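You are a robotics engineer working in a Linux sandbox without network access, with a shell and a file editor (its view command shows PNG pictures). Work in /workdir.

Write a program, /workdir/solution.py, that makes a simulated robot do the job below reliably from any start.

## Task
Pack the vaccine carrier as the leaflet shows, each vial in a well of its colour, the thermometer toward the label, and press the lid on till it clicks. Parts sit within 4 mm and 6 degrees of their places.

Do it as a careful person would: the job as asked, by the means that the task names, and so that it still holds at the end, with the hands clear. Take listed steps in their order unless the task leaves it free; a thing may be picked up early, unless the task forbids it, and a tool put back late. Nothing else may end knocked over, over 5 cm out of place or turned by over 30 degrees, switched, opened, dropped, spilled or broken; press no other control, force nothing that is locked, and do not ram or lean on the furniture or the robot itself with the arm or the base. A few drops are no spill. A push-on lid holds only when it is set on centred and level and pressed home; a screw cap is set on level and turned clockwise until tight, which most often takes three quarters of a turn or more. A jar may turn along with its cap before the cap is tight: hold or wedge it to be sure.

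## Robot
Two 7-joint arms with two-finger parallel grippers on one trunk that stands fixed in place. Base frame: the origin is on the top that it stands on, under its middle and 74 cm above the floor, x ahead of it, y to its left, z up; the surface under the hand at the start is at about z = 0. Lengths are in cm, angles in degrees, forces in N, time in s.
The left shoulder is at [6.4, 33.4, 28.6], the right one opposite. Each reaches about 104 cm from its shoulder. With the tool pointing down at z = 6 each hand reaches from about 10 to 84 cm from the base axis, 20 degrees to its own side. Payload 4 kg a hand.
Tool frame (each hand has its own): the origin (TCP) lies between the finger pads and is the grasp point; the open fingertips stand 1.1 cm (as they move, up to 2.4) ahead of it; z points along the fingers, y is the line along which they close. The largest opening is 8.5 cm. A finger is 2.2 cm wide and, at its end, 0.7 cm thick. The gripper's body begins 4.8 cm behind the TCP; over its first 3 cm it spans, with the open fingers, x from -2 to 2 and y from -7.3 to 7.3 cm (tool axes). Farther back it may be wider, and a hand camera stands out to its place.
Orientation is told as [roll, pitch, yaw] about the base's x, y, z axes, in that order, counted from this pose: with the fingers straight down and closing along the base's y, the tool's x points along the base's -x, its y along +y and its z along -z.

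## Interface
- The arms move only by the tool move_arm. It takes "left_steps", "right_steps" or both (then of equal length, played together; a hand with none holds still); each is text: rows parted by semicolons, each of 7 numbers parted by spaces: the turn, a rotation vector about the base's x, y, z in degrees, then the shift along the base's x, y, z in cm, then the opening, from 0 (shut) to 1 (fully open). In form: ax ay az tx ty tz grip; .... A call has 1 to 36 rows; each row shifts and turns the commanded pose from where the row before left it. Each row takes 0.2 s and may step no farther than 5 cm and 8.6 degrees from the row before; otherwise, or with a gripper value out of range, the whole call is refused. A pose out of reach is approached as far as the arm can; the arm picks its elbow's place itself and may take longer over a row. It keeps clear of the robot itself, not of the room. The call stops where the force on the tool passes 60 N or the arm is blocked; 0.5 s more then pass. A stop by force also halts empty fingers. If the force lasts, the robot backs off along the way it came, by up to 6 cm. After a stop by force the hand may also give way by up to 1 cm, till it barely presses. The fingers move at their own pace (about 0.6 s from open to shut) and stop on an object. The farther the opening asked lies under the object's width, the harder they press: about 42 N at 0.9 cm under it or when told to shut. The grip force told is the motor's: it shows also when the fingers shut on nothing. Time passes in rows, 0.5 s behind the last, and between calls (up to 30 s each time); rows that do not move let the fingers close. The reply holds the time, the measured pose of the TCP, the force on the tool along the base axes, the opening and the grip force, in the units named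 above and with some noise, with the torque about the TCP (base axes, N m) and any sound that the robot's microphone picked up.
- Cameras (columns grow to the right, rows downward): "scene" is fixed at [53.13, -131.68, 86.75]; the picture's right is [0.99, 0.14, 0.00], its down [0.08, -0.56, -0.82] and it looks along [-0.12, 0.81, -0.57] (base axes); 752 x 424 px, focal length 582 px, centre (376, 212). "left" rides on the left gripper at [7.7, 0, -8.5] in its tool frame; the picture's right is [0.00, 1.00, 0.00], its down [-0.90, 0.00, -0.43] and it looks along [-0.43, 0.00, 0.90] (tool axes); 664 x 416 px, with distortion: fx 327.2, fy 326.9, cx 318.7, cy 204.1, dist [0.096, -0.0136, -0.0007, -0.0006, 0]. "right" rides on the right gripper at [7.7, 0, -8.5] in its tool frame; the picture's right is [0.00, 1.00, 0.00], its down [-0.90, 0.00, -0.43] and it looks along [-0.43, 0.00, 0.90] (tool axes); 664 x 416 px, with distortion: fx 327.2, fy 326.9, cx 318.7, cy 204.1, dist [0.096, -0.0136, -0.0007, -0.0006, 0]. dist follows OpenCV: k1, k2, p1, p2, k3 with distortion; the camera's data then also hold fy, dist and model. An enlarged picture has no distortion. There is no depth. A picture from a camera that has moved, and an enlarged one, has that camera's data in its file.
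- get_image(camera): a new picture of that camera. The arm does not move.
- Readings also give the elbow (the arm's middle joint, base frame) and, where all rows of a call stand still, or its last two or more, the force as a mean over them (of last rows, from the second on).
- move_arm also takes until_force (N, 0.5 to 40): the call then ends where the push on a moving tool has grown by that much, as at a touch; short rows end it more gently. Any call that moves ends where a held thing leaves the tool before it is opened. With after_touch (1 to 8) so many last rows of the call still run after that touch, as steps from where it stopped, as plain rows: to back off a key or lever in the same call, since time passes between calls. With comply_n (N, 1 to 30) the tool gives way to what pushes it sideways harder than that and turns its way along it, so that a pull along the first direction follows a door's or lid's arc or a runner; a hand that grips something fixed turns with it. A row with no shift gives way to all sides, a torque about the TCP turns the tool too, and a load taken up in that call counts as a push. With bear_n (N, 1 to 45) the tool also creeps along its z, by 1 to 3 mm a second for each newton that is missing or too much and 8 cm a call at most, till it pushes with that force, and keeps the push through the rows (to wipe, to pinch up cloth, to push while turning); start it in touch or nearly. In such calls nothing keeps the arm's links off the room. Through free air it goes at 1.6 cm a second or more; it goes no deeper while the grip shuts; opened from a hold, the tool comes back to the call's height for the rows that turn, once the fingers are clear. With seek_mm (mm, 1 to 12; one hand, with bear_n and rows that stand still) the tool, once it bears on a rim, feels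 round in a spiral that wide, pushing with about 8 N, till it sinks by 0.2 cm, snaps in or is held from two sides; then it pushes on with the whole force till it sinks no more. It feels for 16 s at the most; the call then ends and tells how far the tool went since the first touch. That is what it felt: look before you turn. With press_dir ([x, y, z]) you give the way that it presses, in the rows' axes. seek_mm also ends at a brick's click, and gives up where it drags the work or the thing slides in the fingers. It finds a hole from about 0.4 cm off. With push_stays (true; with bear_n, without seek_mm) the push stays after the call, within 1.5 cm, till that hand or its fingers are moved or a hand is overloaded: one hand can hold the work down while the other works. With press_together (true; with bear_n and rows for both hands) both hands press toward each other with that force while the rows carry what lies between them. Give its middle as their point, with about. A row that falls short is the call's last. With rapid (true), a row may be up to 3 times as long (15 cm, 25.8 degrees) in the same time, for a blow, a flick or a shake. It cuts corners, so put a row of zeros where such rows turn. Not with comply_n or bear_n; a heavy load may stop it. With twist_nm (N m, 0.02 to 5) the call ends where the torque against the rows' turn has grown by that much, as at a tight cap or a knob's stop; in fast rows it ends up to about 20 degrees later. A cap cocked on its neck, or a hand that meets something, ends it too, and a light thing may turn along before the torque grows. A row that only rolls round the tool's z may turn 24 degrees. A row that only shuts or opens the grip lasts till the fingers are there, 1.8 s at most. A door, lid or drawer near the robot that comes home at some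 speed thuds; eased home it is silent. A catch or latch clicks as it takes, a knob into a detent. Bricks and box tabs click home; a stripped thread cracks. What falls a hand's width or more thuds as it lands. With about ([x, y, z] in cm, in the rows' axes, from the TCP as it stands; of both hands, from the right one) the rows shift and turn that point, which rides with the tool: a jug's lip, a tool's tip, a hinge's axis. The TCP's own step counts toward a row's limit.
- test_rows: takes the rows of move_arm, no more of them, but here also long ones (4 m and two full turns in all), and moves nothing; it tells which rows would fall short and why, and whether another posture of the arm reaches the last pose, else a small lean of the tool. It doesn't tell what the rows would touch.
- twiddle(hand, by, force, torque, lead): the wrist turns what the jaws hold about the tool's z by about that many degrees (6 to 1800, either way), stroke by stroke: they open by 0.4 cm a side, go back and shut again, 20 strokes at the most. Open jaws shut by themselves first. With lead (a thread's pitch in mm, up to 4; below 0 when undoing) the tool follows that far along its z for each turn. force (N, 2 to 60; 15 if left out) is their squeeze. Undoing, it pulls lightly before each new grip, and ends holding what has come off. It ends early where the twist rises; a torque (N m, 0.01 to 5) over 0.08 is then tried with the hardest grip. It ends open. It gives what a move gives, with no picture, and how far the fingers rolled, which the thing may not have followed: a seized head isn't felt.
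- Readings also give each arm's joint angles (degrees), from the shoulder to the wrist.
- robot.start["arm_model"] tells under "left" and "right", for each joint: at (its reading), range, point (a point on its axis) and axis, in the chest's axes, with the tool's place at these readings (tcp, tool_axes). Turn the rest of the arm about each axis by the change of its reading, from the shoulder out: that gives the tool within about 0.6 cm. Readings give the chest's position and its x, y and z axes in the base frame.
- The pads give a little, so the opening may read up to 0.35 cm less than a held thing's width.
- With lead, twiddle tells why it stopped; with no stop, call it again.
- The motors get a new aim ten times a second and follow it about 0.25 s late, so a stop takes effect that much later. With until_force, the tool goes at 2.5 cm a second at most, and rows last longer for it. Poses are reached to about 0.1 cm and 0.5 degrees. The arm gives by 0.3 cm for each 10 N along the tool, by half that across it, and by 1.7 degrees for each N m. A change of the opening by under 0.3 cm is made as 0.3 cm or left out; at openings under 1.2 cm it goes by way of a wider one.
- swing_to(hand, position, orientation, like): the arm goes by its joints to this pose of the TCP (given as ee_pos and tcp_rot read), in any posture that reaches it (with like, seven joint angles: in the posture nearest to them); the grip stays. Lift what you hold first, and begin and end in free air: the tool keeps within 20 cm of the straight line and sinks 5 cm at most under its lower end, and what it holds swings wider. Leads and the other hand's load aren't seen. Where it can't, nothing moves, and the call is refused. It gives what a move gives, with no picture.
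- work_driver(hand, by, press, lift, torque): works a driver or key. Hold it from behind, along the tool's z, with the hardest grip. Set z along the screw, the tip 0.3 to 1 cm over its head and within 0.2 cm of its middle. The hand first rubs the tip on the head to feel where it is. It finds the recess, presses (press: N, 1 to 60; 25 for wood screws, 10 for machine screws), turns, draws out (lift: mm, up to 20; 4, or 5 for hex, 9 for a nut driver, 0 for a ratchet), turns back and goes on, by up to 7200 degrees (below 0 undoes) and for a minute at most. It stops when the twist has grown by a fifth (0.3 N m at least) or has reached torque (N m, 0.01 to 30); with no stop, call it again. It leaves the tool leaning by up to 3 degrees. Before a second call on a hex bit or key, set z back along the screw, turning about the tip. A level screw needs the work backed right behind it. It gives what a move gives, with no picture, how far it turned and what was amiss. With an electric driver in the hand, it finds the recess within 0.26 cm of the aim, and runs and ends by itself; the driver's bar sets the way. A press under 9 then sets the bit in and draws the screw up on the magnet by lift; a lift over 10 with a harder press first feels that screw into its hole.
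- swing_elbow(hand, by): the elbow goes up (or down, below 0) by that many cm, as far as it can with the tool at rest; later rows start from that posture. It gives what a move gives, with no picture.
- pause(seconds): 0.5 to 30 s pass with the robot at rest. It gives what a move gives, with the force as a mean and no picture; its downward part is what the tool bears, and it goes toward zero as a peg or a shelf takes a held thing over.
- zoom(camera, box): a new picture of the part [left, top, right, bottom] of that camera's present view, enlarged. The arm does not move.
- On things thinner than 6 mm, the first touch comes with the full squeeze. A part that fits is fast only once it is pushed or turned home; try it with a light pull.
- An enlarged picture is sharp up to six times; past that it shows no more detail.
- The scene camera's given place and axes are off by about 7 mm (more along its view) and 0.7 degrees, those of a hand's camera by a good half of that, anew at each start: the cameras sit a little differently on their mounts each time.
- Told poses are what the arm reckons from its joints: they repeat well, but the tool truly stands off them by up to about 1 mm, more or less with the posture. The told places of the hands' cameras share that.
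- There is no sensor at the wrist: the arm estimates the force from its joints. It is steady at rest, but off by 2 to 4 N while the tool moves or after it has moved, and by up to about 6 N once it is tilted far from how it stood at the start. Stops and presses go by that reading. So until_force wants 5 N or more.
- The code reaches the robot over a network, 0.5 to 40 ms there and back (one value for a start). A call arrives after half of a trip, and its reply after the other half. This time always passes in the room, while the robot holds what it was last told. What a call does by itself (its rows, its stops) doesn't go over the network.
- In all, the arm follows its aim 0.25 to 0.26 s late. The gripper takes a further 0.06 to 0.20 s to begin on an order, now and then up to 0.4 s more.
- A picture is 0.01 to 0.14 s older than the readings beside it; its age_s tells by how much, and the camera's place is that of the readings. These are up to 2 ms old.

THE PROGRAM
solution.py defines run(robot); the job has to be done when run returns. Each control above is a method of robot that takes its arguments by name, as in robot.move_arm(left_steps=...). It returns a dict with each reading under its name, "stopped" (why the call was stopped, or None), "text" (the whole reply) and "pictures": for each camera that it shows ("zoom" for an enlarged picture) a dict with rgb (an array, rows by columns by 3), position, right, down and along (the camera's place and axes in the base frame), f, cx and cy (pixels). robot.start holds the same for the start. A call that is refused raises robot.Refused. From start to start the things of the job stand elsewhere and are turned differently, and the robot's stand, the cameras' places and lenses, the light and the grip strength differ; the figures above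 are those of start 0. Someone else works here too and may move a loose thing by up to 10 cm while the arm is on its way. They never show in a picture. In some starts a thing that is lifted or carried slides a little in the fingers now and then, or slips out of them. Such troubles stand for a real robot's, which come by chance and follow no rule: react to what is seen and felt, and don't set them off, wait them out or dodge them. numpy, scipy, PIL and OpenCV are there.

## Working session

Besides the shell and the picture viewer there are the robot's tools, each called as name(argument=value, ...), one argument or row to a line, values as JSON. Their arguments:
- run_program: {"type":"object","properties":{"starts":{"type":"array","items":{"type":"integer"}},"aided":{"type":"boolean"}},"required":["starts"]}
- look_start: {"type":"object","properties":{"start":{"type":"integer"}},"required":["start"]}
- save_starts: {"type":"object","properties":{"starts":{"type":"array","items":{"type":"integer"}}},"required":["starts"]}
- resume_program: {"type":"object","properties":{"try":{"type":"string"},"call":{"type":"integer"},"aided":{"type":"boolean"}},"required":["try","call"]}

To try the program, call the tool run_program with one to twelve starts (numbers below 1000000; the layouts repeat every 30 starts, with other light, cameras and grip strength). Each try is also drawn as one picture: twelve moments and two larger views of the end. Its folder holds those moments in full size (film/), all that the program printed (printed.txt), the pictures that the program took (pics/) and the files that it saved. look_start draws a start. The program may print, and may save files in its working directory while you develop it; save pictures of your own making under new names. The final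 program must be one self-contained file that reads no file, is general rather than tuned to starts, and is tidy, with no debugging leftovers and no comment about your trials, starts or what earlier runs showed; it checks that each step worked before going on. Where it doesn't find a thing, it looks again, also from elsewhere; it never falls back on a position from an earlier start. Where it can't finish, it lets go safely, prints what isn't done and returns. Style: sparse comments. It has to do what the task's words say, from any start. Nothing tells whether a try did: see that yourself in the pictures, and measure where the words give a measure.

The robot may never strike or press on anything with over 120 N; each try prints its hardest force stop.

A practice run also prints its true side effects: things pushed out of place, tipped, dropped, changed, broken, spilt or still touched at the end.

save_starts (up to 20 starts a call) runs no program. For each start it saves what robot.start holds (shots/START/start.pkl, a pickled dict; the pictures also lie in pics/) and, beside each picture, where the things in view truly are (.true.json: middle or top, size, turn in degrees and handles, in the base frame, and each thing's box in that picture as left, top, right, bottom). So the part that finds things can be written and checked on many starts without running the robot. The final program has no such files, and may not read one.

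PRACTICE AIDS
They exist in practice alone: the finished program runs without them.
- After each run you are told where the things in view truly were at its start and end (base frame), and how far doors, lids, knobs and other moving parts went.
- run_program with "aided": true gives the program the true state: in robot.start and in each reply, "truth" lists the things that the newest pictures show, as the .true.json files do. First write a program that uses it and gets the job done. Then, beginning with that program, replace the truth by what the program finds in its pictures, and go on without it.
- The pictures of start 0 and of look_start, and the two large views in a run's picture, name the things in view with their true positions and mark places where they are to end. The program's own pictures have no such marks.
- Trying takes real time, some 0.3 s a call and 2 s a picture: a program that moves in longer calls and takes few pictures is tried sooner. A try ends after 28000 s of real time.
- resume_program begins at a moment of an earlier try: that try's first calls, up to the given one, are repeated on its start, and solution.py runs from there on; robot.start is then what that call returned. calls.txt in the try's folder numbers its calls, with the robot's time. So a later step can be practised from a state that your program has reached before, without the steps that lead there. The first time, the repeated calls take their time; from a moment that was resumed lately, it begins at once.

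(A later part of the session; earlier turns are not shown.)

View /workdir/dev/m1.png

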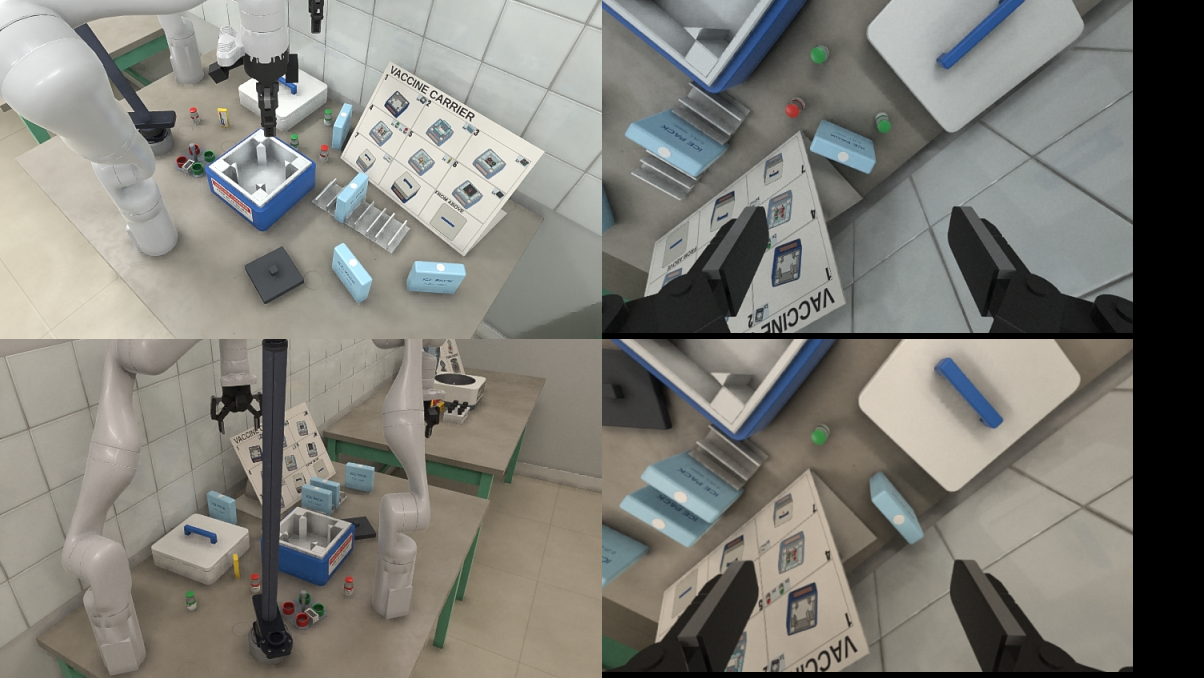

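```bash
cd /workdir/dev && wc -l *.py && cat a_core.py
```

```text
   357 a_core.py
   250 b_vision.py
    55 ba.py
     8 build.py
    90 c_things.py
   110 d_table.py
    82 e_plan.py
    32 ex1.py
    47 ex2.py
    58 ex_base.py
   328 f_job.py
    20 grid.py
    29 h.py
    10 lay.py
    17 lay2.py
     7 lg.py
    25 m_car.py
    24 m_col.py
    29 m_ins.py
    28 m_room.py
    12 m_room2.py
    60 meas.py
    13 mont.py
    20 plot_lay.py
    17 t1.py
     4 t10.py
    44 t2.py
    19 t3.py
    30 t4.py
    12 t5.py
    12 t6.py
    18 t7.py
     9 t8.py
    30 t9.py
   128 t_aided.py
    19 t_exp1.py
    23 t_exp2.py
    15 t_exp3.py
    27 t_survey.py
    23 z_dev.py
  2141 total
"""Packs the vaccine carrier as its leaflet shows: four ice packs, the insert, four vials, the
thermometer, the foam pad and the lid. Lengths are in cm, angles in degrees, poses 4x4 matrices."""
import itertools
from dataclasses import dataclass, replace
from functools import lru_cache

import cv2
import numpy as np
from scipy.ndimage import gaussian_filter1d
from scipy.spatial import ConvexHull
from scipy.spatial.transform import Rotation


class Setback(Exception):
    """A step went wrong and may be tried anew."""


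class Trouble(Exception):
    """The job cannot go on."""


# ---------------------------------------------------------------- poses

def shift(x=0.0, y=0.0, z=0.0):
    T = np.eye(4)
    T[:3, 3] = x, y, z
    return T


def turn(x=0.0, y=0.0, z=0.0):
    T = np.eye(4)
    T[:3, :3] = cv2.Rodrigues(np.radians([x, y, z]).astype(float))[0]
    return T


def inv(T):
    return np.linalg.inv(T)


def carry(T, points):
    return np.asarray(points, float) @ T[:3, :3].T + T[:3, 3]


def unit(v):
    return v / np.maximum(np.linalg.norm(v, axis=-1, keepdims=True), 1e-9)


def wrap(angle, period=360.0):
    return (angle + period / 2) % period - period / 2


def heading(v):
    return np.degrees(np.arctan2(v[1], v[0]))


def rotvec(T):
    return Rotation.from_matrix(T[:3, :3]).as_rotvec(degrees=True)


def tilt_of(T):
    return np.degrees(np.arccos(np.clip(T[2, 2], -1, 1)))


def apart(A, B):
    return np.linalg.norm(A[:3, 3] - B[:3, 3]), np.linalg.norm(rotvec(A @ inv(B)))


def spread(A, B):
    return np.linalg.norm(A[:2, 3] - B[:2, 3])


def at_height(T, z):
    return shift(z=z - T[2, 3]) @ T


DOWN = np.diag([-1.0, 1.0, -1.0, 1.0])


def tool(yaw, lean=0.0):
    """Fingers down; a positive lean tips the wrist away from the camera's side."""
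    return turn(z=yaw) @ turn(y=lean) @ DOWN


def yaw_of(T):
    return heading(T[:3, 1]) - 90


# ---------------------------------------------------------------- solids

@dataclass(eq=False)
class Block:
    """A box with its upright edges rounded by `corner` and the others by `edge`. A hole is no
    solid: it is the patch that interrupts its colour."""
    pose: np.ndarray
    half: tuple
    corner: float = 0.0
    edge: float = 0.0
    colour: str = None
    hole: bool = False

    def moved(self, T):
        return replace(self, pose=T @ self.pose)

    def local(self, points):
        return (points - self.pose[:3, 3]) @ self.pose[:3, :3]

    def distance(self, points):
        q = np.abs(self.local(points)) - self.half
        flat = q[..., :2] + self.corner
        side = np.linalg.norm(np.maximum(flat, 0), axis=-1) + np.minimum(flat.max(-1), 0) - self.corner
        return np.hypot(np.maximum(side, 0), np.maximum(q[..., 2], 0)) + np.minimum(np.maximum(side, q[..., 2]), 0)

    def hull(self):
        around, up = np.meshgrid(np.radians(np.arange(5, 360, 10)), np.radians([-89, -65, -45, -25, -1, 1, 25, 45, 65, 89]))
        flat = np.stack([np.cos(around), np.sin(around), 0 * up], -1).reshape(-1, 3)
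        up = up.reshape(-1, 1)
        core = np.subtract(self.half, [self.corner, self.corner, self.edge]) * np.sign(flat + up * [0, 0, 1])
        return carry(self.pose, core + flat * (self.corner - self.edge * (1 - np.cos(up))) + self.edge * np.sin(up) * [0, 0, 1])

    def skin(self, gap=1.5):
        axes = [np.linspace(-h, h, int(2 * h / gap) + 2) for h in self.half]
        points = np.array(list(itertools.product(*axes)))
        points = points[(np.abs(points) >= np.array(self.half) - 1e-6).any(1)]
        core = np.array(self.half[:2]) - self.corner
        inner = np.clip(points[:, :2], -core, core)
        out = points[:, :2] - inner
        points[:, :2] = inner + unit(out) * np.minimum(np.linalg.norm(out, axis=1), self.corner)[:, None]
        return carry(self.pose, points)


def block(length, width, low, high, x=0.0, y=0.0, **style):
    return Block(shift(x, y, (low + high) / 2), (length / 2, width / 2, (high - low) / 2), **style)


def cylinder(radius, low, high, x=0.0, y=0.0, **style):
    return block(2 * radius, 2 * radius, low, high, x, y, corner=radius, **style)


def placed(blocks, T):
    return [b.moved(T) for b in blocks]


def clearance(points, obstacles, enough=6.0):
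    low, high, room = points.min(0), points.max(0), enough
    for b in obstacles:
        reach = np.abs(b.pose[:3, :3]) @ b.half + room
        if not b.hole and (b.pose[:3, 3] + reach > low).all() and (b.pose[:3, 3] - reach < high).all():
            room = min(room, b.distance(points).min())
            if room < -0.5:
                break
    return room


def hits(blocks, eye, rays):
    """For each block and ray, how far from the eye the ray enters the block (inf if it misses)."""
    poses = np.array([b.pose for b in blocks])
    half, corner = np.array([b.half for b in blocks])[:, None], np.array([[b.corner] for b in blocks])
    p, d = (eye - poses[:, None, :3, 3]) @ poses[:, :3, :3], rays @ poses[:, :3, :3] + 1e-9
    a, b = (-half - p) / d, (half - p) / d
    enter, leave = np.minimum(a, b).max(2), np.maximum(a, b).min(2)
    p, d, core = p[..., :2], d[..., :2], half[..., :2] - corner[..., None]
    at = p + enter[..., None] * d
    rounded, q = (np.abs(at) > core).all(2) & (corner > 0), p - np.sign(at) * core
    pace, nearest = (d * d).sum(2), -(q * d).sum(2)
    root = np.sqrt(np.maximum(nearest ** 2 - pace * ((q * q).sum(2) - corner ** 2), 0))
    enter = np.where(rounded, np.maximum(enter, (nearest - root) / pace), enter)
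    leave = np.where(rounded, np.minimum(leave, (nearest + root) / pace), leave)
    return np.where((enter < leave) & (leave > 0), enter, np.inf)


# ---------------------------------------------------------------- the robot

FULL_OPENING = 8.5
UPPER_ARM, FOREARM, WRIST = 42.08, 31.43, 30.95
MAST = [cylinder(5.0, 0, 7.5), block(19, 5.4, 7.5, 11, x=-2.7),
        cylinder(2.4, 0, 66).moved(shift(z=10) @ turn(y=-15)), block(14, 16, 76, 94, x=-13)]
HAND_BODY = np.vstack([b.skin(2.0) for b in (
    cylinder(3.8, -14, -6.5), cylinder(4.8, -36, -14), block(4, 3.6, -11.5, -7.2, x=8.4),
    block(5, 9, -19, -15, x=6.5), block(3, 4, -14, -8, x=-4.6))])


def tip_depth(opening):
    """How far the fingertips stand ahead of the TCP."""
    return 1.1 + np.sqrt(5.75 ** 2 - (opening / 2 - 0.565) ** 2) - 4.4


def finger_outline(opening):
    """Rows of half width, distance from the middle and depth along the back of a finger."""
    tip, pad = tip_depth(opening), opening / 2
    return np.array([[1.1, pad, tip], [1.1, pad + 0.7, tip], [1.1, pad + 0.8, tip - 1.8], [1.3, pad + 1.6, tip - 3.7],
                     [1.3, pad + 3.0, tip - 4.6], [0.9, 6.1 + 0.14 * opening, -6.5], [0.9, 6.1 + 0.14 * opening, -8.5]])


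def finger_hulls(opening):
    """Convex pieces that cover the fingers as the hand's camera sees them."""
    tip, pad = tip_depth(opening), opening / 2
    outline = finger_outline(opening)
    pieces = [outline[:4], [*outline[3:6] + [0.5, 0, 0], [1.95, pad, tip - 3.9], [1.95, 0.8, -6.5]]]
    pieces[0] = [*pieces[0], [1.1, pad, tip - 3.9]]
    return [np.vstack([np.multiply(piece, [sx, sy, 1]) for sx in (1, -1)]) for piece in pieces for sy in (1, -1)]


@lru_cache
def hand_points(opening):
    outline = finger_outline(opening)
    t = np.linspace(0, len(outline) - 1, 3 * len(outline) - 2)
    back = np.column_stack([np.interp(t, np.arange(len(outline)), c) for c in outline.T])
    link = np.linspace([1.95, opening / 2 + 1.2, tip_depth(opening) - 4.0], [1.95, 2.0, -7.7], 4)
    quarter = np.vstack([back, link, back * [0, 1, 1]])
    return np.vstack([quarter * [sx, sy, 1] for sx in (1, -1) for sy in (1, -1)] + [HAND_BODY])


def camera_pose(picture):
    T = shift(*picture['position'])
    T[:3, :3] = Rotation.from_matrix(np.transpose([picture[k] for k in ('right', 'down', 'along')])).as_matrix()
    return T


def straight(A, B, step=4.5, twist=8.0):
    gap, angle = apart(A, B)
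    count = max(1, int(np.ceil(max(gap / step, angle / twist))))
    w, path = rotvec(B @ inv(A)), []
    for t in np.linspace(0, 1, count + 1)[1:]:
        T = turn(*(w * t)) @ A
        T[:3, 3] = A[:3, 3] + t * (B[:3, 3] - A[:3, 3])
        path.append(T)
    return path


class Arm:
    def __init__(self, robot, side):
        self.robot, self.side = robot, side
        self.sign = 1 if side == 'right' else -1
        self.shoulder = np.add(robot.start['chest position'], robot.start['arm_model'][side]['point'][1])
        x, y, z = self.shoulder
        self.base = [cylinder(5.2, 0, z - 8, x, y), cylinder(7.0, z - 8, z + 42, x, y)]
        self.opening = FULL_OPENING
        self.mount, self.calibrated, self.table_colour = np.eye(4), False, None
        self.heard = ''
        self.note(robot.start)
        self.lens = inv(self.pose) @ camera_pose(robot.start['pictures'][side])

    def note(self, reply):
        key = self.side + '_'
        self.pose = shift(*reply[key + 'ee_pos']) @ DOWN
        self.pose[:3, :3] = Rotation.from_euler('xyz', reply[key + 'tcp_rot'], degrees=True).as_matrix() @ DOWN[:3, :3]
        self.joints = np.array(reply[key + 'joint angles'])
        self.force = np.array(reply[key + 'contact_force'])
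        self.width, self.squeeze = reply[key + 'grip_width'], reply[key + 'grasp_force']
        self.heard += reply['text']
        return reply['stopped']

    def posture(self, T):
        """Bearing of the wrist, shoulder, elbow and wrist bend and wrist roll with the elbow up; None beyond reach."""
        d = T[:3, 3] - WRIST * T[:3, 2] - self.shoulder
        span = np.linalg.norm(d)
        if not UPPER_ARM - FOREARM + 1 < span < UPPER_ARM + FOREARM:
            return None
        elbow = np.degrees(np.arccos((span ** 2 - UPPER_ARM ** 2 - FOREARM ** 2) / (2 * UPPER_ARM * FOREARM)))
        lift = np.degrees(np.arccos(d[2] / span) - np.arccos((span ** 2 + UPPER_ARM ** 2 - FOREARM ** 2) / (2 * UPPER_ARM * span)))
        M = inv(turn(z=heading(d)) @ turn(y=lift + elbow)) @ T
        return heading(d), lift, elbow, tilt_of(M), -heading([-M[2, 0], M[2, 1]]) % 360

    def slack(self, T):
        """Degrees by which the tightest joint stays clear of its stop."""
        posture = self.posture(T)
        if posture is None:
            return -90.0
        _, _, elbow, bend, roll = posture
        return min(145 - elbow, elbow - 12, 117 - bend, bend - 10, 162 - abs(roll - 180))

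    def route(self, A, B, turning=None):
        """Poses from A to B that keep the wrist within its range and away from the shoulder.
        `turning` confines the hand's turn to that stretch of the way."""
        ends = []
        for T in (A, B):
            d = T[:3, 3] - WRIST * T[:3, 2] - self.shoulder
            bearing, posture = heading(d), self.posture(T)
            roll = posture[4] if posture else (yaw_of(T) - bearing) % 360
            if T is self.pose:
                roll += 360 * round((180 + self.sign * self.joints[6] - roll) / 360)
            yaw = bearing + roll + wrap(yaw_of(T) - bearing - roll)
            ends.append((d, bearing, yaw, rotvec(turn(z=-yaw) @ T @ DOWN)))
        (d0, a0, yaw0, w0), (d1, a1, yaw1, w1) = ends
        r0, r1 = np.hypot(*d0[:2]), np.hypot(*d1[:2])

        def along(t):
            if abs(a1 - a0) > 80:
                bearing, radius = a0 + t * (a1 - a0), r0 + t * (r1 - r0)
            else:
                d = d0 + t * (d1 - d0)
                bearing, radius = heading(d), max(np.hypot(*d[:2]), min(r0, r1))
            s = np.interp(t, turning, (0, 1)) if turning else t
            yaw = yaw0 + s * (yaw1 - yaw0) if turning else bearing + (yaw0 - a0) * (1 - s) + (yaw1 - a1) * s
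            T = turn(z=yaw) @ turn(*(w0 + s * (w1 - w0))) @ DOWN
            T[:3, 3] = self.shoulder + radius * turn(z=bearing)[:3, 0] + WRIST * T[:3, 2]
            T[2, 3] = A[2, 3] + t * (B[2, 3] - A[2, 3])
            return T

        t = np.linspace(0, 1, 25)
        coarse = [along(x) for x in t]
        cost = np.cumsum([0] + [max(*np.divide(apart(P, Q), (4.0, 7.5)), 1e-6) for P, Q in zip(coarse, coarse[1:])])
        return [along(x) for x in np.interp(np.linspace(0, cost[-1], int(cost[-1]) + 2)[1:], cost, t)]

    def rows(self, path, start):
        steps = ([*rotvec(B @ inv(A)), *(B[:3, 3] - A[:3, 3]), self.opening / FULL_OPENING]
                 for A, B in zip([start] + path, path))
        return {self.side + '_steps': '; '.join(' '.join(f'{x:.4f}' for x in row) for row in steps)}

    def follow(self, path, **guards):
        """Plays the poses and returns why the arm was stopped, if it was."""
        for first in range(0, len(path), 30):
            part = path[first:first + 30]
            part = straight(self.pose, part[0], 4.8, 8.4) + part[1:]
            stopped = self.note(self.robot.move_arm(**self.rows(part[:36], self.pose), **guards))
            if stopped:
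                return stopped
            gap, angle = apart(self.pose, part[-1])
            if gap > 1.5 or angle > 5:
                return 'fell short'
        return None

    def line(self, T, step=4.0, **guards):
        return self.follow(straight(self.pose, T, step), **guards)

    def settle(self, T, gap=0.04, angle=0.3):
        for _ in range(3):
            off = apart(self.pose, T)
            if off[0] < gap and off[1] < angle:
                break
            stopped = self.line(T)
            if stopped:
                return stopped
        return None

    def set_fingers(self, opening):
        self.opening = float(np.clip(opening, 0, FULL_OPENING))
        return self.follow([self.pose] * 2)

    def swing(self, T):
        """Goes by the joints to a pose whose tool lies in the arm's plane, and ends with the elbow up."""
        bearing, lift, elbow, bend, roll = self.posture(T)
        like = np.array([self.sign * bearing, lift, 0, elbow, 0, bend, self.sign * (roll - 180)])
        angles = Rotation.from_matrix((T @ DOWN)[:3, :3]).as_euler('xyz', degrees=True)
        return self.note(self.robot.swing_to(hand=self.side, position=T[:3, 3].tolist(),
                                             orientation=angles.tolist(), like=like.tolist()))

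    def polar(self, bearing, radius, height, roll=180.0, outward=0.0):
        """The pose with the wrist at this bearing and radius and the fingers tipped outward."""
        T = turn(z=bearing) @ turn(y=-outward) @ tool(roll)
        return shift(*(self.shoulder * [1, 1, 0] + radius * turn(z=bearing)[:3, 0] + [0, 0, height + WRIST] + WRIST * T[:3, 2])) @ T

    def look(self):
        return View(self.robot.get_image(camera=self.side)['pictures'][self.side], self)

    def reaches(self, path):
        return 'every row is in reach' in self.robot.test_rows(**self.rows(path, self.pose))['text']
```

```bash
cd /workdir/dev && cat b_vision.py c_things.py
```

```text
# ---------------------------------------------------------------- seeing

def ramp(x, low, high):
    return np.clip((x - low) / (high - low), 0, 1)


def colour_maps(rgb, table):
    """How much each pixel looks like each paint, judged against the colour of the table."""
    level = np.log(rgb / table + 0.03)
    red, blue = level[..., 0] - level[..., 1] + 0.04, level[..., 2] - level[..., 1] - 0.05
    return {
        'ice': ramp(-red, 0.04, 0.15) * ramp(blue, -0.1, -0.03) * ramp(-blue, -0.36, -0.24) * ramp(level[..., 2], -1.2, -0.9),
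        'blue': ramp(blue, 0.18, 0.38) * ramp(-red, 0.05, 0.2),
        'red': ramp(red, 0.25, 0.65),
        'green': ramp(np.minimum(-red, -blue), 0.1, 0.32),
        'yellow': ramp(-blue, 0.2, 0.5) * ramp(red, -0.2, -0.05) * ramp(-red, -0.55, -0.4),
        'light': level.min(2) / 0.5,
        'dark': -np.clip(level.max(2), -0.9, 0.1) / 0.4}


def sample(image, pixels):
    return cv2.remap(image, pixels.astype(np.float32), None, cv2.INTER_LINEAR, borderValue=0)


def commonest(pixels):
    colour = np.median(pixels, axis=0)
    for share in (0.4, 0.25, 0.15):
        off = np.abs(np.log((pixels + 1) / colour)).max(1)
        colour = np.median(pixels[off <= max(share, np.percentile(off, 10))], axis=0)
    return colour.astype(np.float32)


class View:
    def __init__(self, picture, arm):
        self.arm, self.tool, self.raw = arm, arm.pose, picture['rgb']
        self.focal = np.array([picture['f'], picture.get('fy', picture['f'])])
        self.centre = np.array([picture['cx'], picture['cy']]) - 0.5
        self.dist = np.array(picture.get('dist', np.zeros(5)), float)
        self.rgb = cv2.GaussianBlur(self.raw.astype(np.float32), (0, 0), 0.7)
        if arm.table_colour is None:
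            arm.table_colour = commonest(self.rgb[:280:4, ::4].reshape(-1, 3))
        self.paint = colour_maps(self.rgb, arm.table_colour)
        self.clear = np.ones(self.raw.shape[:2], np.float32)
        for quad in finger_hulls(arm.width):
            corners = self.project(carry(self.tool, quad)).astype(np.int32)
            cv2.fillConvexPoly(self.clear, cv2.convexHull(corners), 0)
        self.clear = cv2.erode(self.clear, np.ones((5, 5) if arm.calibrated else (25, 25), np.uint8))

    @property
    def pose(self):
        return self.tool @ self.arm.lens @ self.arm.mount

    @property
    def eye(self):
        return self.pose[:3, 3]

    def project(self, points):
        q = carry(inv(self.pose), points)
        x, y = np.moveaxis(np.clip(q[..., :2] / np.maximum(q[..., 2:], 1e-3), -1.6, 1.6), -1, 0)
        k1, k2, p1, p2, k3 = self.dist
        r = x * x + y * y
        gain = 1 + r * (k1 + r * (k2 + r * k3))
        bent = [x * gain + 2 * p1 * x * y + p2 * (r + 2 * x * x), y * gain + p1 * (r + 2 * y * y) + 2 * p2 * x * y]
        return np.stack(bent, -1) * self.focal + self.centre

    def rays(self, pixels):
        flat = cv2.undistortPoints(((pixels - self.centre) / self.focal)[:, None], np.eye(3), self.dist)[:, 0]
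        return unit(np.column_stack([flat, np.ones(len(flat))]) @ self.pose[:3, :3].T)

    def shows(self, points, solids=()):
        shown = sample(self.clear, self.project(points)[None])[0] > 0.99
        solids = [s for s in solids if not s.hole]
        if solids:
            shown &= hits(solids, self.eye, unit(points - self.eye)).min(0) > np.linalg.norm(points - self.eye, axis=1) - 0.6
        return shown

    def bounds(self, shape, points, out, others):
        """At which of these outline points the shape's colour is to be seen ending."""
        others = [s for s in others if s is not shape and not s.hole]
        if not others:
            return np.ones(len(points), bool)
        rays = unit(np.vstack([points - 0.1 * out, points + 0.25 * out]) - self.eye)
        inside, outside = np.split(hits([shape, *others], self.eye, rays), 2, axis=1)
        alike = np.array([s.colour == shape.colour for s in others])
        depth = np.linalg.norm(points - self.eye, axis=1)
        covered = inside[1:][~alike].min(0, initial=np.inf) < np.minimum(inside[0], depth) - 0.05
        behind = outside[1:].min(0)
        merged = np.isinf(behind) if shape.hole else alike[outside[1:].argmin(0)] & np.isfinite(behind)
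        return ~covered & ~merged & (behind > depth - 0.6)

    def outline(self, shape):
        """Points along the block's silhouette, and unit vectors that point out of it."""
        cloud = shape.hull()
        q = carry(inv(self.pose), cloud)
        flat = self.focal * q[:, :2] / np.maximum(q[:, 2:], 1.0)
        ring = cv2.convexHull(flat.astype(np.float32), returnPoints=False).ravel()
        ring = np.append(ring, ring[0])
        length = np.cumsum([0, *np.linalg.norm(np.diff(flat[ring], axis=0), axis=1) + 1e-6])
        count = int(np.clip(length[-1] / 4, 16, 160))
        at = np.interp((np.arange(count) + 0.5) / count * length[-1], length, np.arange(len(ring)))
        a, b = cloud[ring[at.astype(int)]], cloud[ring[at.astype(int) + 1]]
        out = unit(np.cross(unit(a - self.eye), unit(b - a)))
        out *= np.sign(out @ (self.eye - shape.pose[:3, 3]))[:, None]
        return a + (at % 1)[:, None] * (b - a), out

    def edges(self, shapes, solids, reach):
        """For the visible outline points of the coloured shapes: point, outward direction, cm to
        the nearest fitting edge in the picture (NaN for none) and pixels per cm."""
        found = [np.zeros((0, 8))]
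        for shape in (s for s in shapes if s.colour):
            points, out = self.outline(shape)
            shown = self.shows(points)
            if shown.any():
                shown &= self.bounds(shape, points, out, [*shapes, *solids])
            if not shown.any():
                continue
            points, out = points[shown], out[shown]
            at = self.project(points)
            step = (self.project(points + 0.01 * out) - at) / 0.01
            scale = np.linalg.norm(step, axis=1)
            span = max(3, int(reach * np.median(scale)))
            offsets = np.arange(-span - 2, span + 2.1, 0.5)
            pixels = at[:, None] + offsets[:, None] * unit(step)[:, None]
            paint, clear = sample(self.paint[shape.colour], pixels), sample(self.clear, pixels) > 0.99
            drop = (paint[:, :-8] - paint[:, 8:]) * (-1 if shape.hole else 1) * clear[:, :-8] * clear[:, 8:]
            slope = np.linalg.norm(gaussian_filter1d(sample(self.rgb, pixels), 1.0, axis=1, order=1), axis=2)
            before, peak, after = slope[:, 3:-5], slope[:, 4:-4], slope[:, 5:-3]
            merit = np.minimum(drop, 0.8) * (peak >= np.maximum(before, after)) * peak ** 0.3 * (drop > 0.3)
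            best = (merit / (1 + (offsets[4:-4] / span) ** 2)).argmax(1)
            pick = np.arange(len(best)), best
            bend = np.minimum(before[pick] - 2 * peak[pick] + after[pick], -1e-6)
            gap = (offsets[4 + best] + 0.25 * (before[pick] - after[pick]) / bend) / scale
            found.append(np.column_stack([points, out, np.where(merit[pick] > 0, gap, np.nan), scale]))
        return np.vstack(found)


def twist(x):
    return shift(*x[:3]) @ turn(*x[3:])


def leverage(edges, frame):
    """How far each outline point moves outward for a unit twist in this frame."""
    points, out = carry(inv(frame), edges[:, :3]), edges[:, 3:6] @ frame[:3, :3]
    return np.hstack([out, np.radians(np.cross(points, out))])


def solve(rows, edges, so_far, doubt, reach):
    """The robust least-squares step that closes the gaps; `doubt` is the spread of each unknown."""
    good = ~np.isnan(edges[:, 6])
    rows, gap, scale = rows[good], edges[good, 6], edges[good, 7]
    stiffness, step = 1 / np.square(np.maximum(doubt, 1e-5)), np.zeros(len(doubt))
    for share in (1.0, 0.6, 0.4, 0.25, 0.25):
        miss = (gap - rows @ step) * scale / np.maximum(0.7, share * reach * scale)
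        weighted = rows.T * (scale / (1 + miss ** 2)) ** 2
        step = np.linalg.solve(weighted @ rows + np.diag(stiffness), weighted @ gap - stiffness * so_far)
    return step


def agreeing(edges):
    return np.abs(edges[:, 6] * edges[:, 7]) < np.maximum(1.3, 0.06 * edges[:, 7])


@dataclass
class Fit:
    pose: np.ndarray
    seen: np.ndarray
    agreed: np.ndarray

    @property
    def support(self):
        return self.agreed.sum() / max(self.seen.sum(), 12)


REACHES = (1.2, 0.8, 0.5, 0.25, 0.12, 0.1)


def fit(shapes, pose, views, doubt, solids=(), frame=None, reaches=REACHES):
    """Moves the shapes, by twists in `frame`, until their outlines lie on the pictures' edges."""
    frame = pose if frame is None else frame
    x, T = np.zeros(6), pose
    for reach in reaches:
        edges = np.vstack([view.edges(placed(shapes, T), solids, reach) for view in views])
        x += solve(leverage(edges, frame @ shift(*x[:3])), edges, x, np.array(doubt), reach)
        T = frame @ twist(x) @ inv(frame) @ pose
    last = [view.edges(placed(shapes, T), solids, 0.1) for view in views]
    return Fit(T, np.array([len(e) for e in last]), np.array([agreeing(e).sum() for e in last]))


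def calibrate(arm, shapes, pose, views, solids):
    """Finds how the camera truly sits on the hand from views of one standing thing."""
    x, doubt = np.zeros(12), np.array([3, 3, 0, 0, 0, 10, 0.4, 0.4, 0.4, 0.7, 0.7, 0.7])
    for reach in REACHES:
        edges = [view.edges(placed(shapes, pose @ twist(x[:6])), solids, reach) for view in views]
        rows = np.vstack([np.hstack([leverage(e, pose @ shift(*x[:3])), -leverage(e, view.pose)]) for e, view in zip(edges, views)])
        x += solve(rows, np.vstack(edges), x, doubt, reach)
        arm.mount = twist(x[6:])
    return fit(shapes, pose @ twist(x[:6]), views, STANDING, solids, reaches=REACHES[-2:])


STANDING = (3, 3, 0, 0, 0, 20)
CELL = 0.4


def stencil(shape, size):
    """Weights that answer to the block's footprint against the strip around it."""
    corners = (shape.hull()[:, :2] / CELL + size // 2) * 16
    inside = cv2.fillConvexPoly(np.zeros((size, size), np.uint8), cv2.convexHull(corners.astype(np.int32)), 1, shift=4)
    around = cv2.dilate(inside, cv2.getStructuringElement(cv2.MORPH_ELLIPSE, (5, 5))) - inside
    return (inside / inside.sum() - around / around.sum()).astype(np.float32) * (-1 if shape.hole else 1)


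def likely_places(shapes, views, middle, radius, yaws, count):
    """Where, and how turned, these shapes would best explain the colours in all the pictures."""
    shapes = [s for s in shapes if s.colour]
    ticks = np.arange(-radius, radius, CELL)
    x, y = np.meshgrid(middle[0] + ticks, middle[1] + ticks)
    plans = []
    for shape in shapes:
        level = np.stack([x, y, np.full_like(x, middle[2] + shape.hull()[:, 2].max())], -1)
        layers = sum(sample(np.dstack([np.clip(v.paint[shape.colour], 0, 1) * v.clear, v.clear]), v.project(level)) for v in views)
        plans.append(layers[..., 0] / (layers[..., 1] + 0.3))
    size = 2 * int(max(np.linalg.norm(s.hull()[:, :2], axis=1).max() for s in shapes) / CELL + 4) + 1
    scores = np.array([sum(cv2.filter2D(plan, -1, stencil(s.moved(turn(z=yaw)), size)) for s, plan in zip(shapes, plans))
                       for yaw in yaws]) / len(shapes)
    best, places = scores.max(0), []
    while len(places) < count and best.max() > 0.08:
        row, column = np.unravel_index(best.argmax(), best.shape)
        places.append(shift(x[row, column], y[row, column], middle[2]) @ turn(z=yaws[scores[:, row, column].argmax()]))
        cv2.circle(best, (int(column), int(row)), 5, 0, -1)
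    return places


def landmarks(views):
    """Points of printed detail, placed in space by matching them between pictures."""
    sift, matcher, marked, points = cv2.SIFT_create(900), cv2.BFMatcher(), [], [np.zeros((0, 3))]
    for view in views:
        keys, marks = sift.detectAndCompute(cv2.cvtColor(view.raw, cv2.COLOR_RGB2GRAY), view.clear.astype(np.uint8))
        if len(keys) > 2:
            marked.append((view.eye, view.rays(np.array([k.pt for k in keys])), marks))
    for (p, rays_p, marks_p), (q, rays_q, marks_q) in itertools.combinations(marked, 2):
        pairs = [(m.queryIdx, m.trainIdx) for m, n in matcher.knnMatch(marks_p, marks_q, k=2) if m.distance < 0.8 * n.distance]
        if pairs:
            u, v = rays_p[[i for i, _ in pairs]], rays_q[[j for _, j in pairs]]
            across = np.cross(u, v)
            sine = np.linalg.norm(across, axis=1) + 1e-9
            depth = (np.cross(q - p, v) * across).sum(1) / sine ** 2
            points.append((p + depth[:, None] * u)[(np.abs(across @ (q - p)) < 0.25 * sine) & (sine > 0.12) & (depth > 10)])
    return np.vstack(points)


# ---------------------------------------------------------------- the things

def four(*blocks):
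    return [b.moved(turn(z=90 * k)) for k in range(4) for b in blocks]


def vial(colour):
    return [cylinder(1.07, 4.6, 5.0, colour=colour), cylinder(1.22, 2.22, 3.1, colour=colour),
            cylinder(1.18, 0, 3.6), cylinder(1.0, 3.6, 4.6)]


CARRIER = [block(18.6, 18.6, 8.7, 9.7, colour='blue', hole=True), block(17, 17, 0, 2.0),
           *four(block(20.4, 2.1, 0, 8.7, y=9.4), block(18.6, 1.0, 8.7, 9.7, y=8.8), block(3, 3, 2, 9.7, 6.85, 6.85))]
PACK = [block(10.5, 2.82, 0, 9.53, corner=0.53, edge=0.53, colour='ice'), cylinder(0.84, 9.58, 9.6, colour='ice', hole=True)]
INSERT = [*(cylinder(1.52, 0.35, 2.15, x, y, colour='red' if x < 0 else 'green') for x in (-2.7, 2.7) for y in (-2.7, 2.7)),
          block(1.85, 3.35, 2.1, 2.2, y=-3.1, colour='light'), block(1.8, 3.3, 0.4, 2.1, y=-3.1),
          block(10, 10, 0, 0.35, corner=2.2), cylinder(0.45, 0.4, 5.8), cylinder(0.7, 5.8, 7.2)]
THERMOMETER = [block(2.72, 1.21, 0, 6.8, corner=0.18, edge=0.18, colour='yellow')]
FOAM = [block(10.24, 10.24, 0, 1.8, corner=0.35, edge=0.35, colour='dark'), block(1.8, 1.8, 1.8, 3.4)]
LID = [block(10.93, 1.58, 7.8, 9.2, corner=0.4, edge=0.4, colour='blue'),
       *(block(1.4, 1.6, 6.2, 8.2, x, corner=0.3, colour='blue') for x in (-4.72, 4.72)),
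       block(21.08, 21.08, 5.4, 6.2, corner=1.55, edge=0.4, colour='light'), block(20.8, 20.8, 0, 5.4, corner=1.5)]


@dataclass(eq=False)
class Kind:
    name: str
    shapes: list
    count: int
    period: int             # the turn after which it looks the same
    width: float            # across the part that is gripped
    facing: int             # the step between the ways that the hand can face it
    grips: tuple            # height and lean of the hand's grips, best first
    shut_to: float = 0.0

    def __post_init__(self):
        self.skin = np.vstack([s.skin() for s in self.shapes if not s.hole])
        self.height = self.skin[:, 2].max()

    def grasp(self, height, lean, facing):
        return shift(z=height) @ tool(facing, lean) @ shift(z=0.8 - tip_depth(self.width))


def leaning(height, *leans):
    """Grips whose lowest fingertip corner stays at one height."""
    return tuple((height + 1.1 * np.sin(np.radians(abs(a))) + 0.8 * np.cos(np.radians(a)) - 0.8, a) for a in leans)


VIAL_GRIPS = (3.7, 27), (3.7, -26), (4.6, 14), (4.6, -14), (4.6, 20), (4.6, -20)
carrier = Kind('carrier', CARRIER, 1, 90, 0, 0, ())
ice_pack = Kind('ice pack', PACK, 4, 180, 2.8, 180, leaning(8.75, 0, 12, -12, 22, -22))
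insert = Kind('vial insert', INSERT, 1, 360, 1.4, 15, leaning(6.4, 0, 12, -12, 22, -22))
vaccine = Kind('vaccine vial', vial('red'), 2, 15, 2.3, 15, VIAL_GRIPS)
diluent = Kind('diluent vial', vial('green'), 2, 15, 2.3, 15, VIAL_GRIPS)
thermometer = Kind('thermometer', THERMOMETER, 1, 180, 1.2, 180, leaning(6.1, 0, 12, -12, 22, -22))
foam = Kind('foam pad', FOAM, 1, 90, 1.8, 90, leaning(2.8, 0, 12, -12, 22, -22), shut_to=1.55)
lid = Kind('lid', LID, 1, 180, 1.6, 180, leaning(7.3, 0))


@dataclass(eq=False)
class Seat:
    kind: Kind
    holder: Kind
    pose: np.ndarray


# The leaflet's steps. The carrier's label and the insert's pocket both face their own -y.
STEPS = [[Seat(ice_pack, carrier, turn(z=90 * k) @ shift(0, 6.85, 2.0)) for k in range(4)],
         [Seat(insert, carrier, shift(z=2.0))],
         [Seat(kind, insert, shift(x, y, 0.4)) for kind, x in ((vaccine, -2.7), (diluent, 2.7)) for y in (-2.7, 2.7)],
         [Seat(thermometer, insert, shift(0, -3.1, 0.4) @ turn(z=90))],
         [Seat(foam, carrier, shift(z=9.7))],
         [Seat(lid, carrier, shift(z=8.7))]]


@dataclass(eq=False)
class Thing:
    kind: Kind
    pose: np.ndarray

    @property
    def solids(self):
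        return placed(self.kind.shapes, self.pose)

    def fit(self, views, solids, doubt=STANDING, **options):
        if self.kind.period <= 15:
            doubt = (*doubt[:5], 0)
        return fit(self.kind.shapes, self.pose, views, doubt, solids, **options)
```

```bash
cd /workdir/dev && cat d_table.py e_plan.py
```

```text
# ---------------------------------------------------------------- the table

WORKSPACE = (35.0, -12.0, 0.0), 62.0


def find(kind, views, solids, wanted):
    """The best-supported places at which things of this kind stand free of the solids."""
    shapes = [s for s in kind.shapes if s.colour != 'light']
    guesses = likely_places(shapes, views, *WORKSPACE, range(0, kind.period, 15 if kind.period <= 15 else 10), 30)
    guesses = [T for T in guesses if clearance(carry(T, kind.skin), solids, 0) > -1.5][:wanted + 4]
    fits = [Thing(kind, T).fit(views, solids, (3, 3, 0.4, 0, 0, 20), reaches=(2.0, 1.5, *REACHES)) for T in guesses]
    found = []
    for best in sorted(fits, key=lambda f: -f.agreed.sum() / (f.seen.sum() + 30)):
        witnesses = ((best.agreed >= 8) & (best.agreed >= best.seen / 2)).sum()
        taken = [*solids, *(s for thing in found for s in thing.solids)]
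        if (len(found) < wanted and witnesses >= 2 and best.support > 0.42 and abs(best.pose[2, 3]) < 1
                and clearance(carry(best.pose, kind.skin), taken, 0) > -0.45):
            found.append(Thing(kind, best.pose))
    return found


def leaflet_in(points):
    """The landmarks on the one steep plane that rises above the things, and a block behind them."""
    high = points[(points[:, 2] > 12) & (points[:, 2] < 40)]
    if len(high) < 12:
        return np.zeros((0, 3)), []
    a, b, c = high[np.random.default_rng(0).integers(len(high), size=(3, 400))]
    normals = unit(np.cross(b - a, c - a))
    near = np.abs(high @ normals.T - (a * normals).sum(1)) < 0.4
    steep = (np.abs(normals[:, 2]) > 0.15) & (np.abs(normals[:, 2]) < 0.8)
    face = high[near[:, (near.sum(0) * steep).argmax()]]
    face = face[(np.linalg.norm(face[:, None] - face, axis=2) < 6).sum(1) > 3]
    if len(face) < 10:
        return np.zeros((0, 3)), []
    normal = np.linalg.svd(face - face.mean(0), full_matrices=False)[2][2]
    normal *= np.sign(normal[2])
    frame = shift(*face.mean(0)) @ turn(z=heading(normal)) @ turn(y=np.degrees(np.arccos(normal[2])))
    up, along, _ = carry(inv(frame), face).T
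    head, foot = up.min() - 2.5, frame[2, 3] / -frame[2, 0]
    # The end nearer to the robot is the one that is seen well.
    middle = along.min() + 20.5 if frame[:2, 1] @ frame[:2, 3] > 0 else along.max() - 20.5
    return face, [block(foot - head, 46, -3, 0, (foot + head) / 2, middle).moved(frame)]


def redness(pose, views, solids):
    """How red the wall on the -y side of a carrier at this pose looks where it can be seen."""
    wall = carry(pose, [[x, -10.6, z] for x in np.linspace(-6, 6, 13) for z in np.linspace(2.5, 6.5, 9)])
    seen = [0.0]
    for view in views:
        shown = view.shows(wall, solids)
        if unit(view.eye - wall.mean(0)) @ pose[:3, 1] < -0.12 and shown.mean() > 0.4:
            seen.append(sample(view.paint['red'], view.project(wall[shown])[None]).mean())
    return max(seen)


class Table:
    """What is known of the things and of what stands around them."""

    def __init__(self, arms):
        self.fixtures = MAST + [b for arm in arms for b in arm.base]
        self.landmarks = np.array([arm.shoulder for arm in arms])
        self.leaflet, self.packed, self.loose, self.fence = [], [], [], None

    def solids(self, *without):
        return self.fixtures + self.leaflet + [s for t in self.packed + self.loose if t not in without for s in t.solids]

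    def holder(self, kind):
        return next(t for t in self.packed if t.kind is kind)

    def place_of(self, seat):
        return self.holder(seat.holder).pose @ seat.pose

    def move_carrier(self, pose):
        change = pose @ inv(self.holder(carrier).pose)
        for thing in self.packed:
            thing.pose = change @ thing.pose

    def track_carrier(self, views, in_hand=()):
        pose = self.holder(carrier).pose
        shapes = [s.moved(inv(pose)) for thing in self.packed for s in thing.solids]
        best = fit(shapes, pose, views, (1, 1, 0, 0, 0, 5), self.solids(*self.packed) + list(in_hand), reaches=REACHES[1:])
        log('   carrier', (inv(pose) @ best.pose)[:2, 3], rotvec(inv(pose) @ best.pose)[2], best.support, best.agreed)  #D
        if best.support < 0.4:
            return False
        self.move_carrier(best.pose)
        return True

    def take_stock(self, views):
        """Finds the loose things anew and returns the kinds of which some were not found."""
        if not self.leaflet:
            face, self.leaflet = leaflet_in(landmarks(views))
            self.landmarks = np.vstack([self.landmarks, face])
        self.loose, missing = [], []
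        for kind in (lid, ice_pack, insert, foam, thermometer, vaccine, diluent):
            wanted = kind.count - sum(t.kind is kind for t in self.packed)
            found = find(kind, views, self.solids(), wanted) if wanted else []
            self.loose += found
            if len(found) < wanted:
                missing.append(kind)
        self.landmarks = np.vstack([self.landmarks, *(t.pose[:3, 3] for t in self.loose + self.packed)])
        self.fence = ConvexHull(self.landmarks[:, :2]).equations
        return missing

    def overreach(self, points):
        """How far these points stand out of the area that is known to be free of walls."""
        if self.fence is None:
            return 0.0
        return max(0.0, (points[:, :2] @ self.fence[:, :2].T + self.fence[:, 2]).max() - 7)


# ---------------------------------------------------------------- planning

CRUISE = 24.0
FINGER_ROOM = 1.6


@dataclass
class Plan:
    merit: float
    arm: Arm
    thing: Thing
    grasp: np.ndarray
    seat: Seat
    goal: np.ndarray


def ease(table, arms, T, opening, obstacles, least):
    """For each arm that can come straight down to this pose, how comfortably it does so."""
    slack = {arm: min(arm.slack(T), arm.slack(at_height(T, CRUISE))) for arm in arms}
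    if max(slack.values()) < 2:
        return {}
    hand = carry(T, hand_points(opening))
    room = min(clearance(hand + [0, 0, up], obstacles, 2.5) for up in (0, 3, 8, CRUISE - T[2, 3]))
    if room < least:
        return {}
    merit = 1.5 * np.log(room - least + 0.3) + 0.3 * clearance(hand, table.leaflet, 5.0) - 0.25 * table.overreach(hand)
    return {arm: merit + 0.08 * min(s, 18) for arm, s in slack.items() if s >= 2}


def plans(table, arms, things, goals):
    """The ways to bring one of the things to one of the goals (seat and pose), best first."""
    ways = []
    for kind in dict.fromkeys(thing.kind for thing in things):
        for rank, grip in enumerate(kind.grips):
            grasps = {facing: kind.grasp(*grip, facing) for facing in range(0, 360, kind.facing)}
            puts = [(seat, pose, facing, ease(table, arms, pose @ G, kind.width, table.solids(*things_at(table, pose)), -0.1))
                    for seat, pose in goals if seat is None or seat.kind is kind for facing, G in grasps.items()]
            puts = [put for put in puts if put[3]]
            for thing, (facing, G) in itertools.product([t for t in things if t.kind is kind and puts], grasps.items()):
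                for arm, merit in ease(table, arms, thing.pose @ G, kind.width + FINGER_ROOM, table.solids(thing), 0.0).items():
                    ways += [Plan(merit + eases[arm] - 0.3 * rank + 2.0 * (arm is arms[0]), arm, thing, G, seat, pose @ turn(z=final - facing))
                             for seat, pose, final, eases in puts if arm in eases and (final - facing) % kind.period == 0]
    return sorted(ways, key=lambda plan: -plan.merit)


def things_at(table, pose):
    return [t for t in table.loose if apart(t.pose, pose)[0] < 2]


def way(table, arm, A, B, points, obstacles):
    """The path from A to B that best keeps the points, given in the tool's frame, clear."""
    def strain(path):
        return max(0.4 * max(0, 2 - arm.slack(T)) + max(0, 2.5 - clearance(carry(T, points), obstacles, 2.5))
                   + 0.3 * table.overreach(carry(T, points)) for T in path)

    def options():
        direct = arm.route(A, B)
        yield direct
        yield from (arm.route(A, B, turning) for turning in ((0.5, 1), (0, 0.5)))
        middle, aside = direct[len(direct) // 2], unit(np.cross(B[:3, 3] - A[:3, 3], [0, 0, 1]))
        for up, out in ((0, 12), (0, -12), (14, 0), (14, 12), (14, -12)):
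            via = shift(*(out * aside + [0, 0, up])) @ middle
            yield arm.route(A, via) + arm.route(via, B)

    unavoidable, tried = strain([A, B]), []
    for path in options():
        tried.append((strain(path) + 0.1 * len(tried), path))
        if strain(path) < unavoidable + 0.2:
            break
    log('   way', len(tried), unavoidable, [round(float(t[0]), 1) for t in tried]) if unavoidable > .5 or len(tried) > 1 else 0  #D
    return min(tried, key=lambda option: option[0])[1]


def vantage(table, arm, point, distance, bearing, lean):
    """A pose from which the hand's camera looks at the point, from near this bearing, or None."""
    for offset in (0, 15, -15, 30, -30, 45, -45):
        T = shift(*point) @ tool(bearing + 180 + offset, lean) @ shift(*-carry(arm.lens, [0, 0, distance]))
        if arm.slack(T) > 4 and clearance(carry(T, hand_points(FULL_OPENING)), table.solids()) > 3:
            return T
    return None
```

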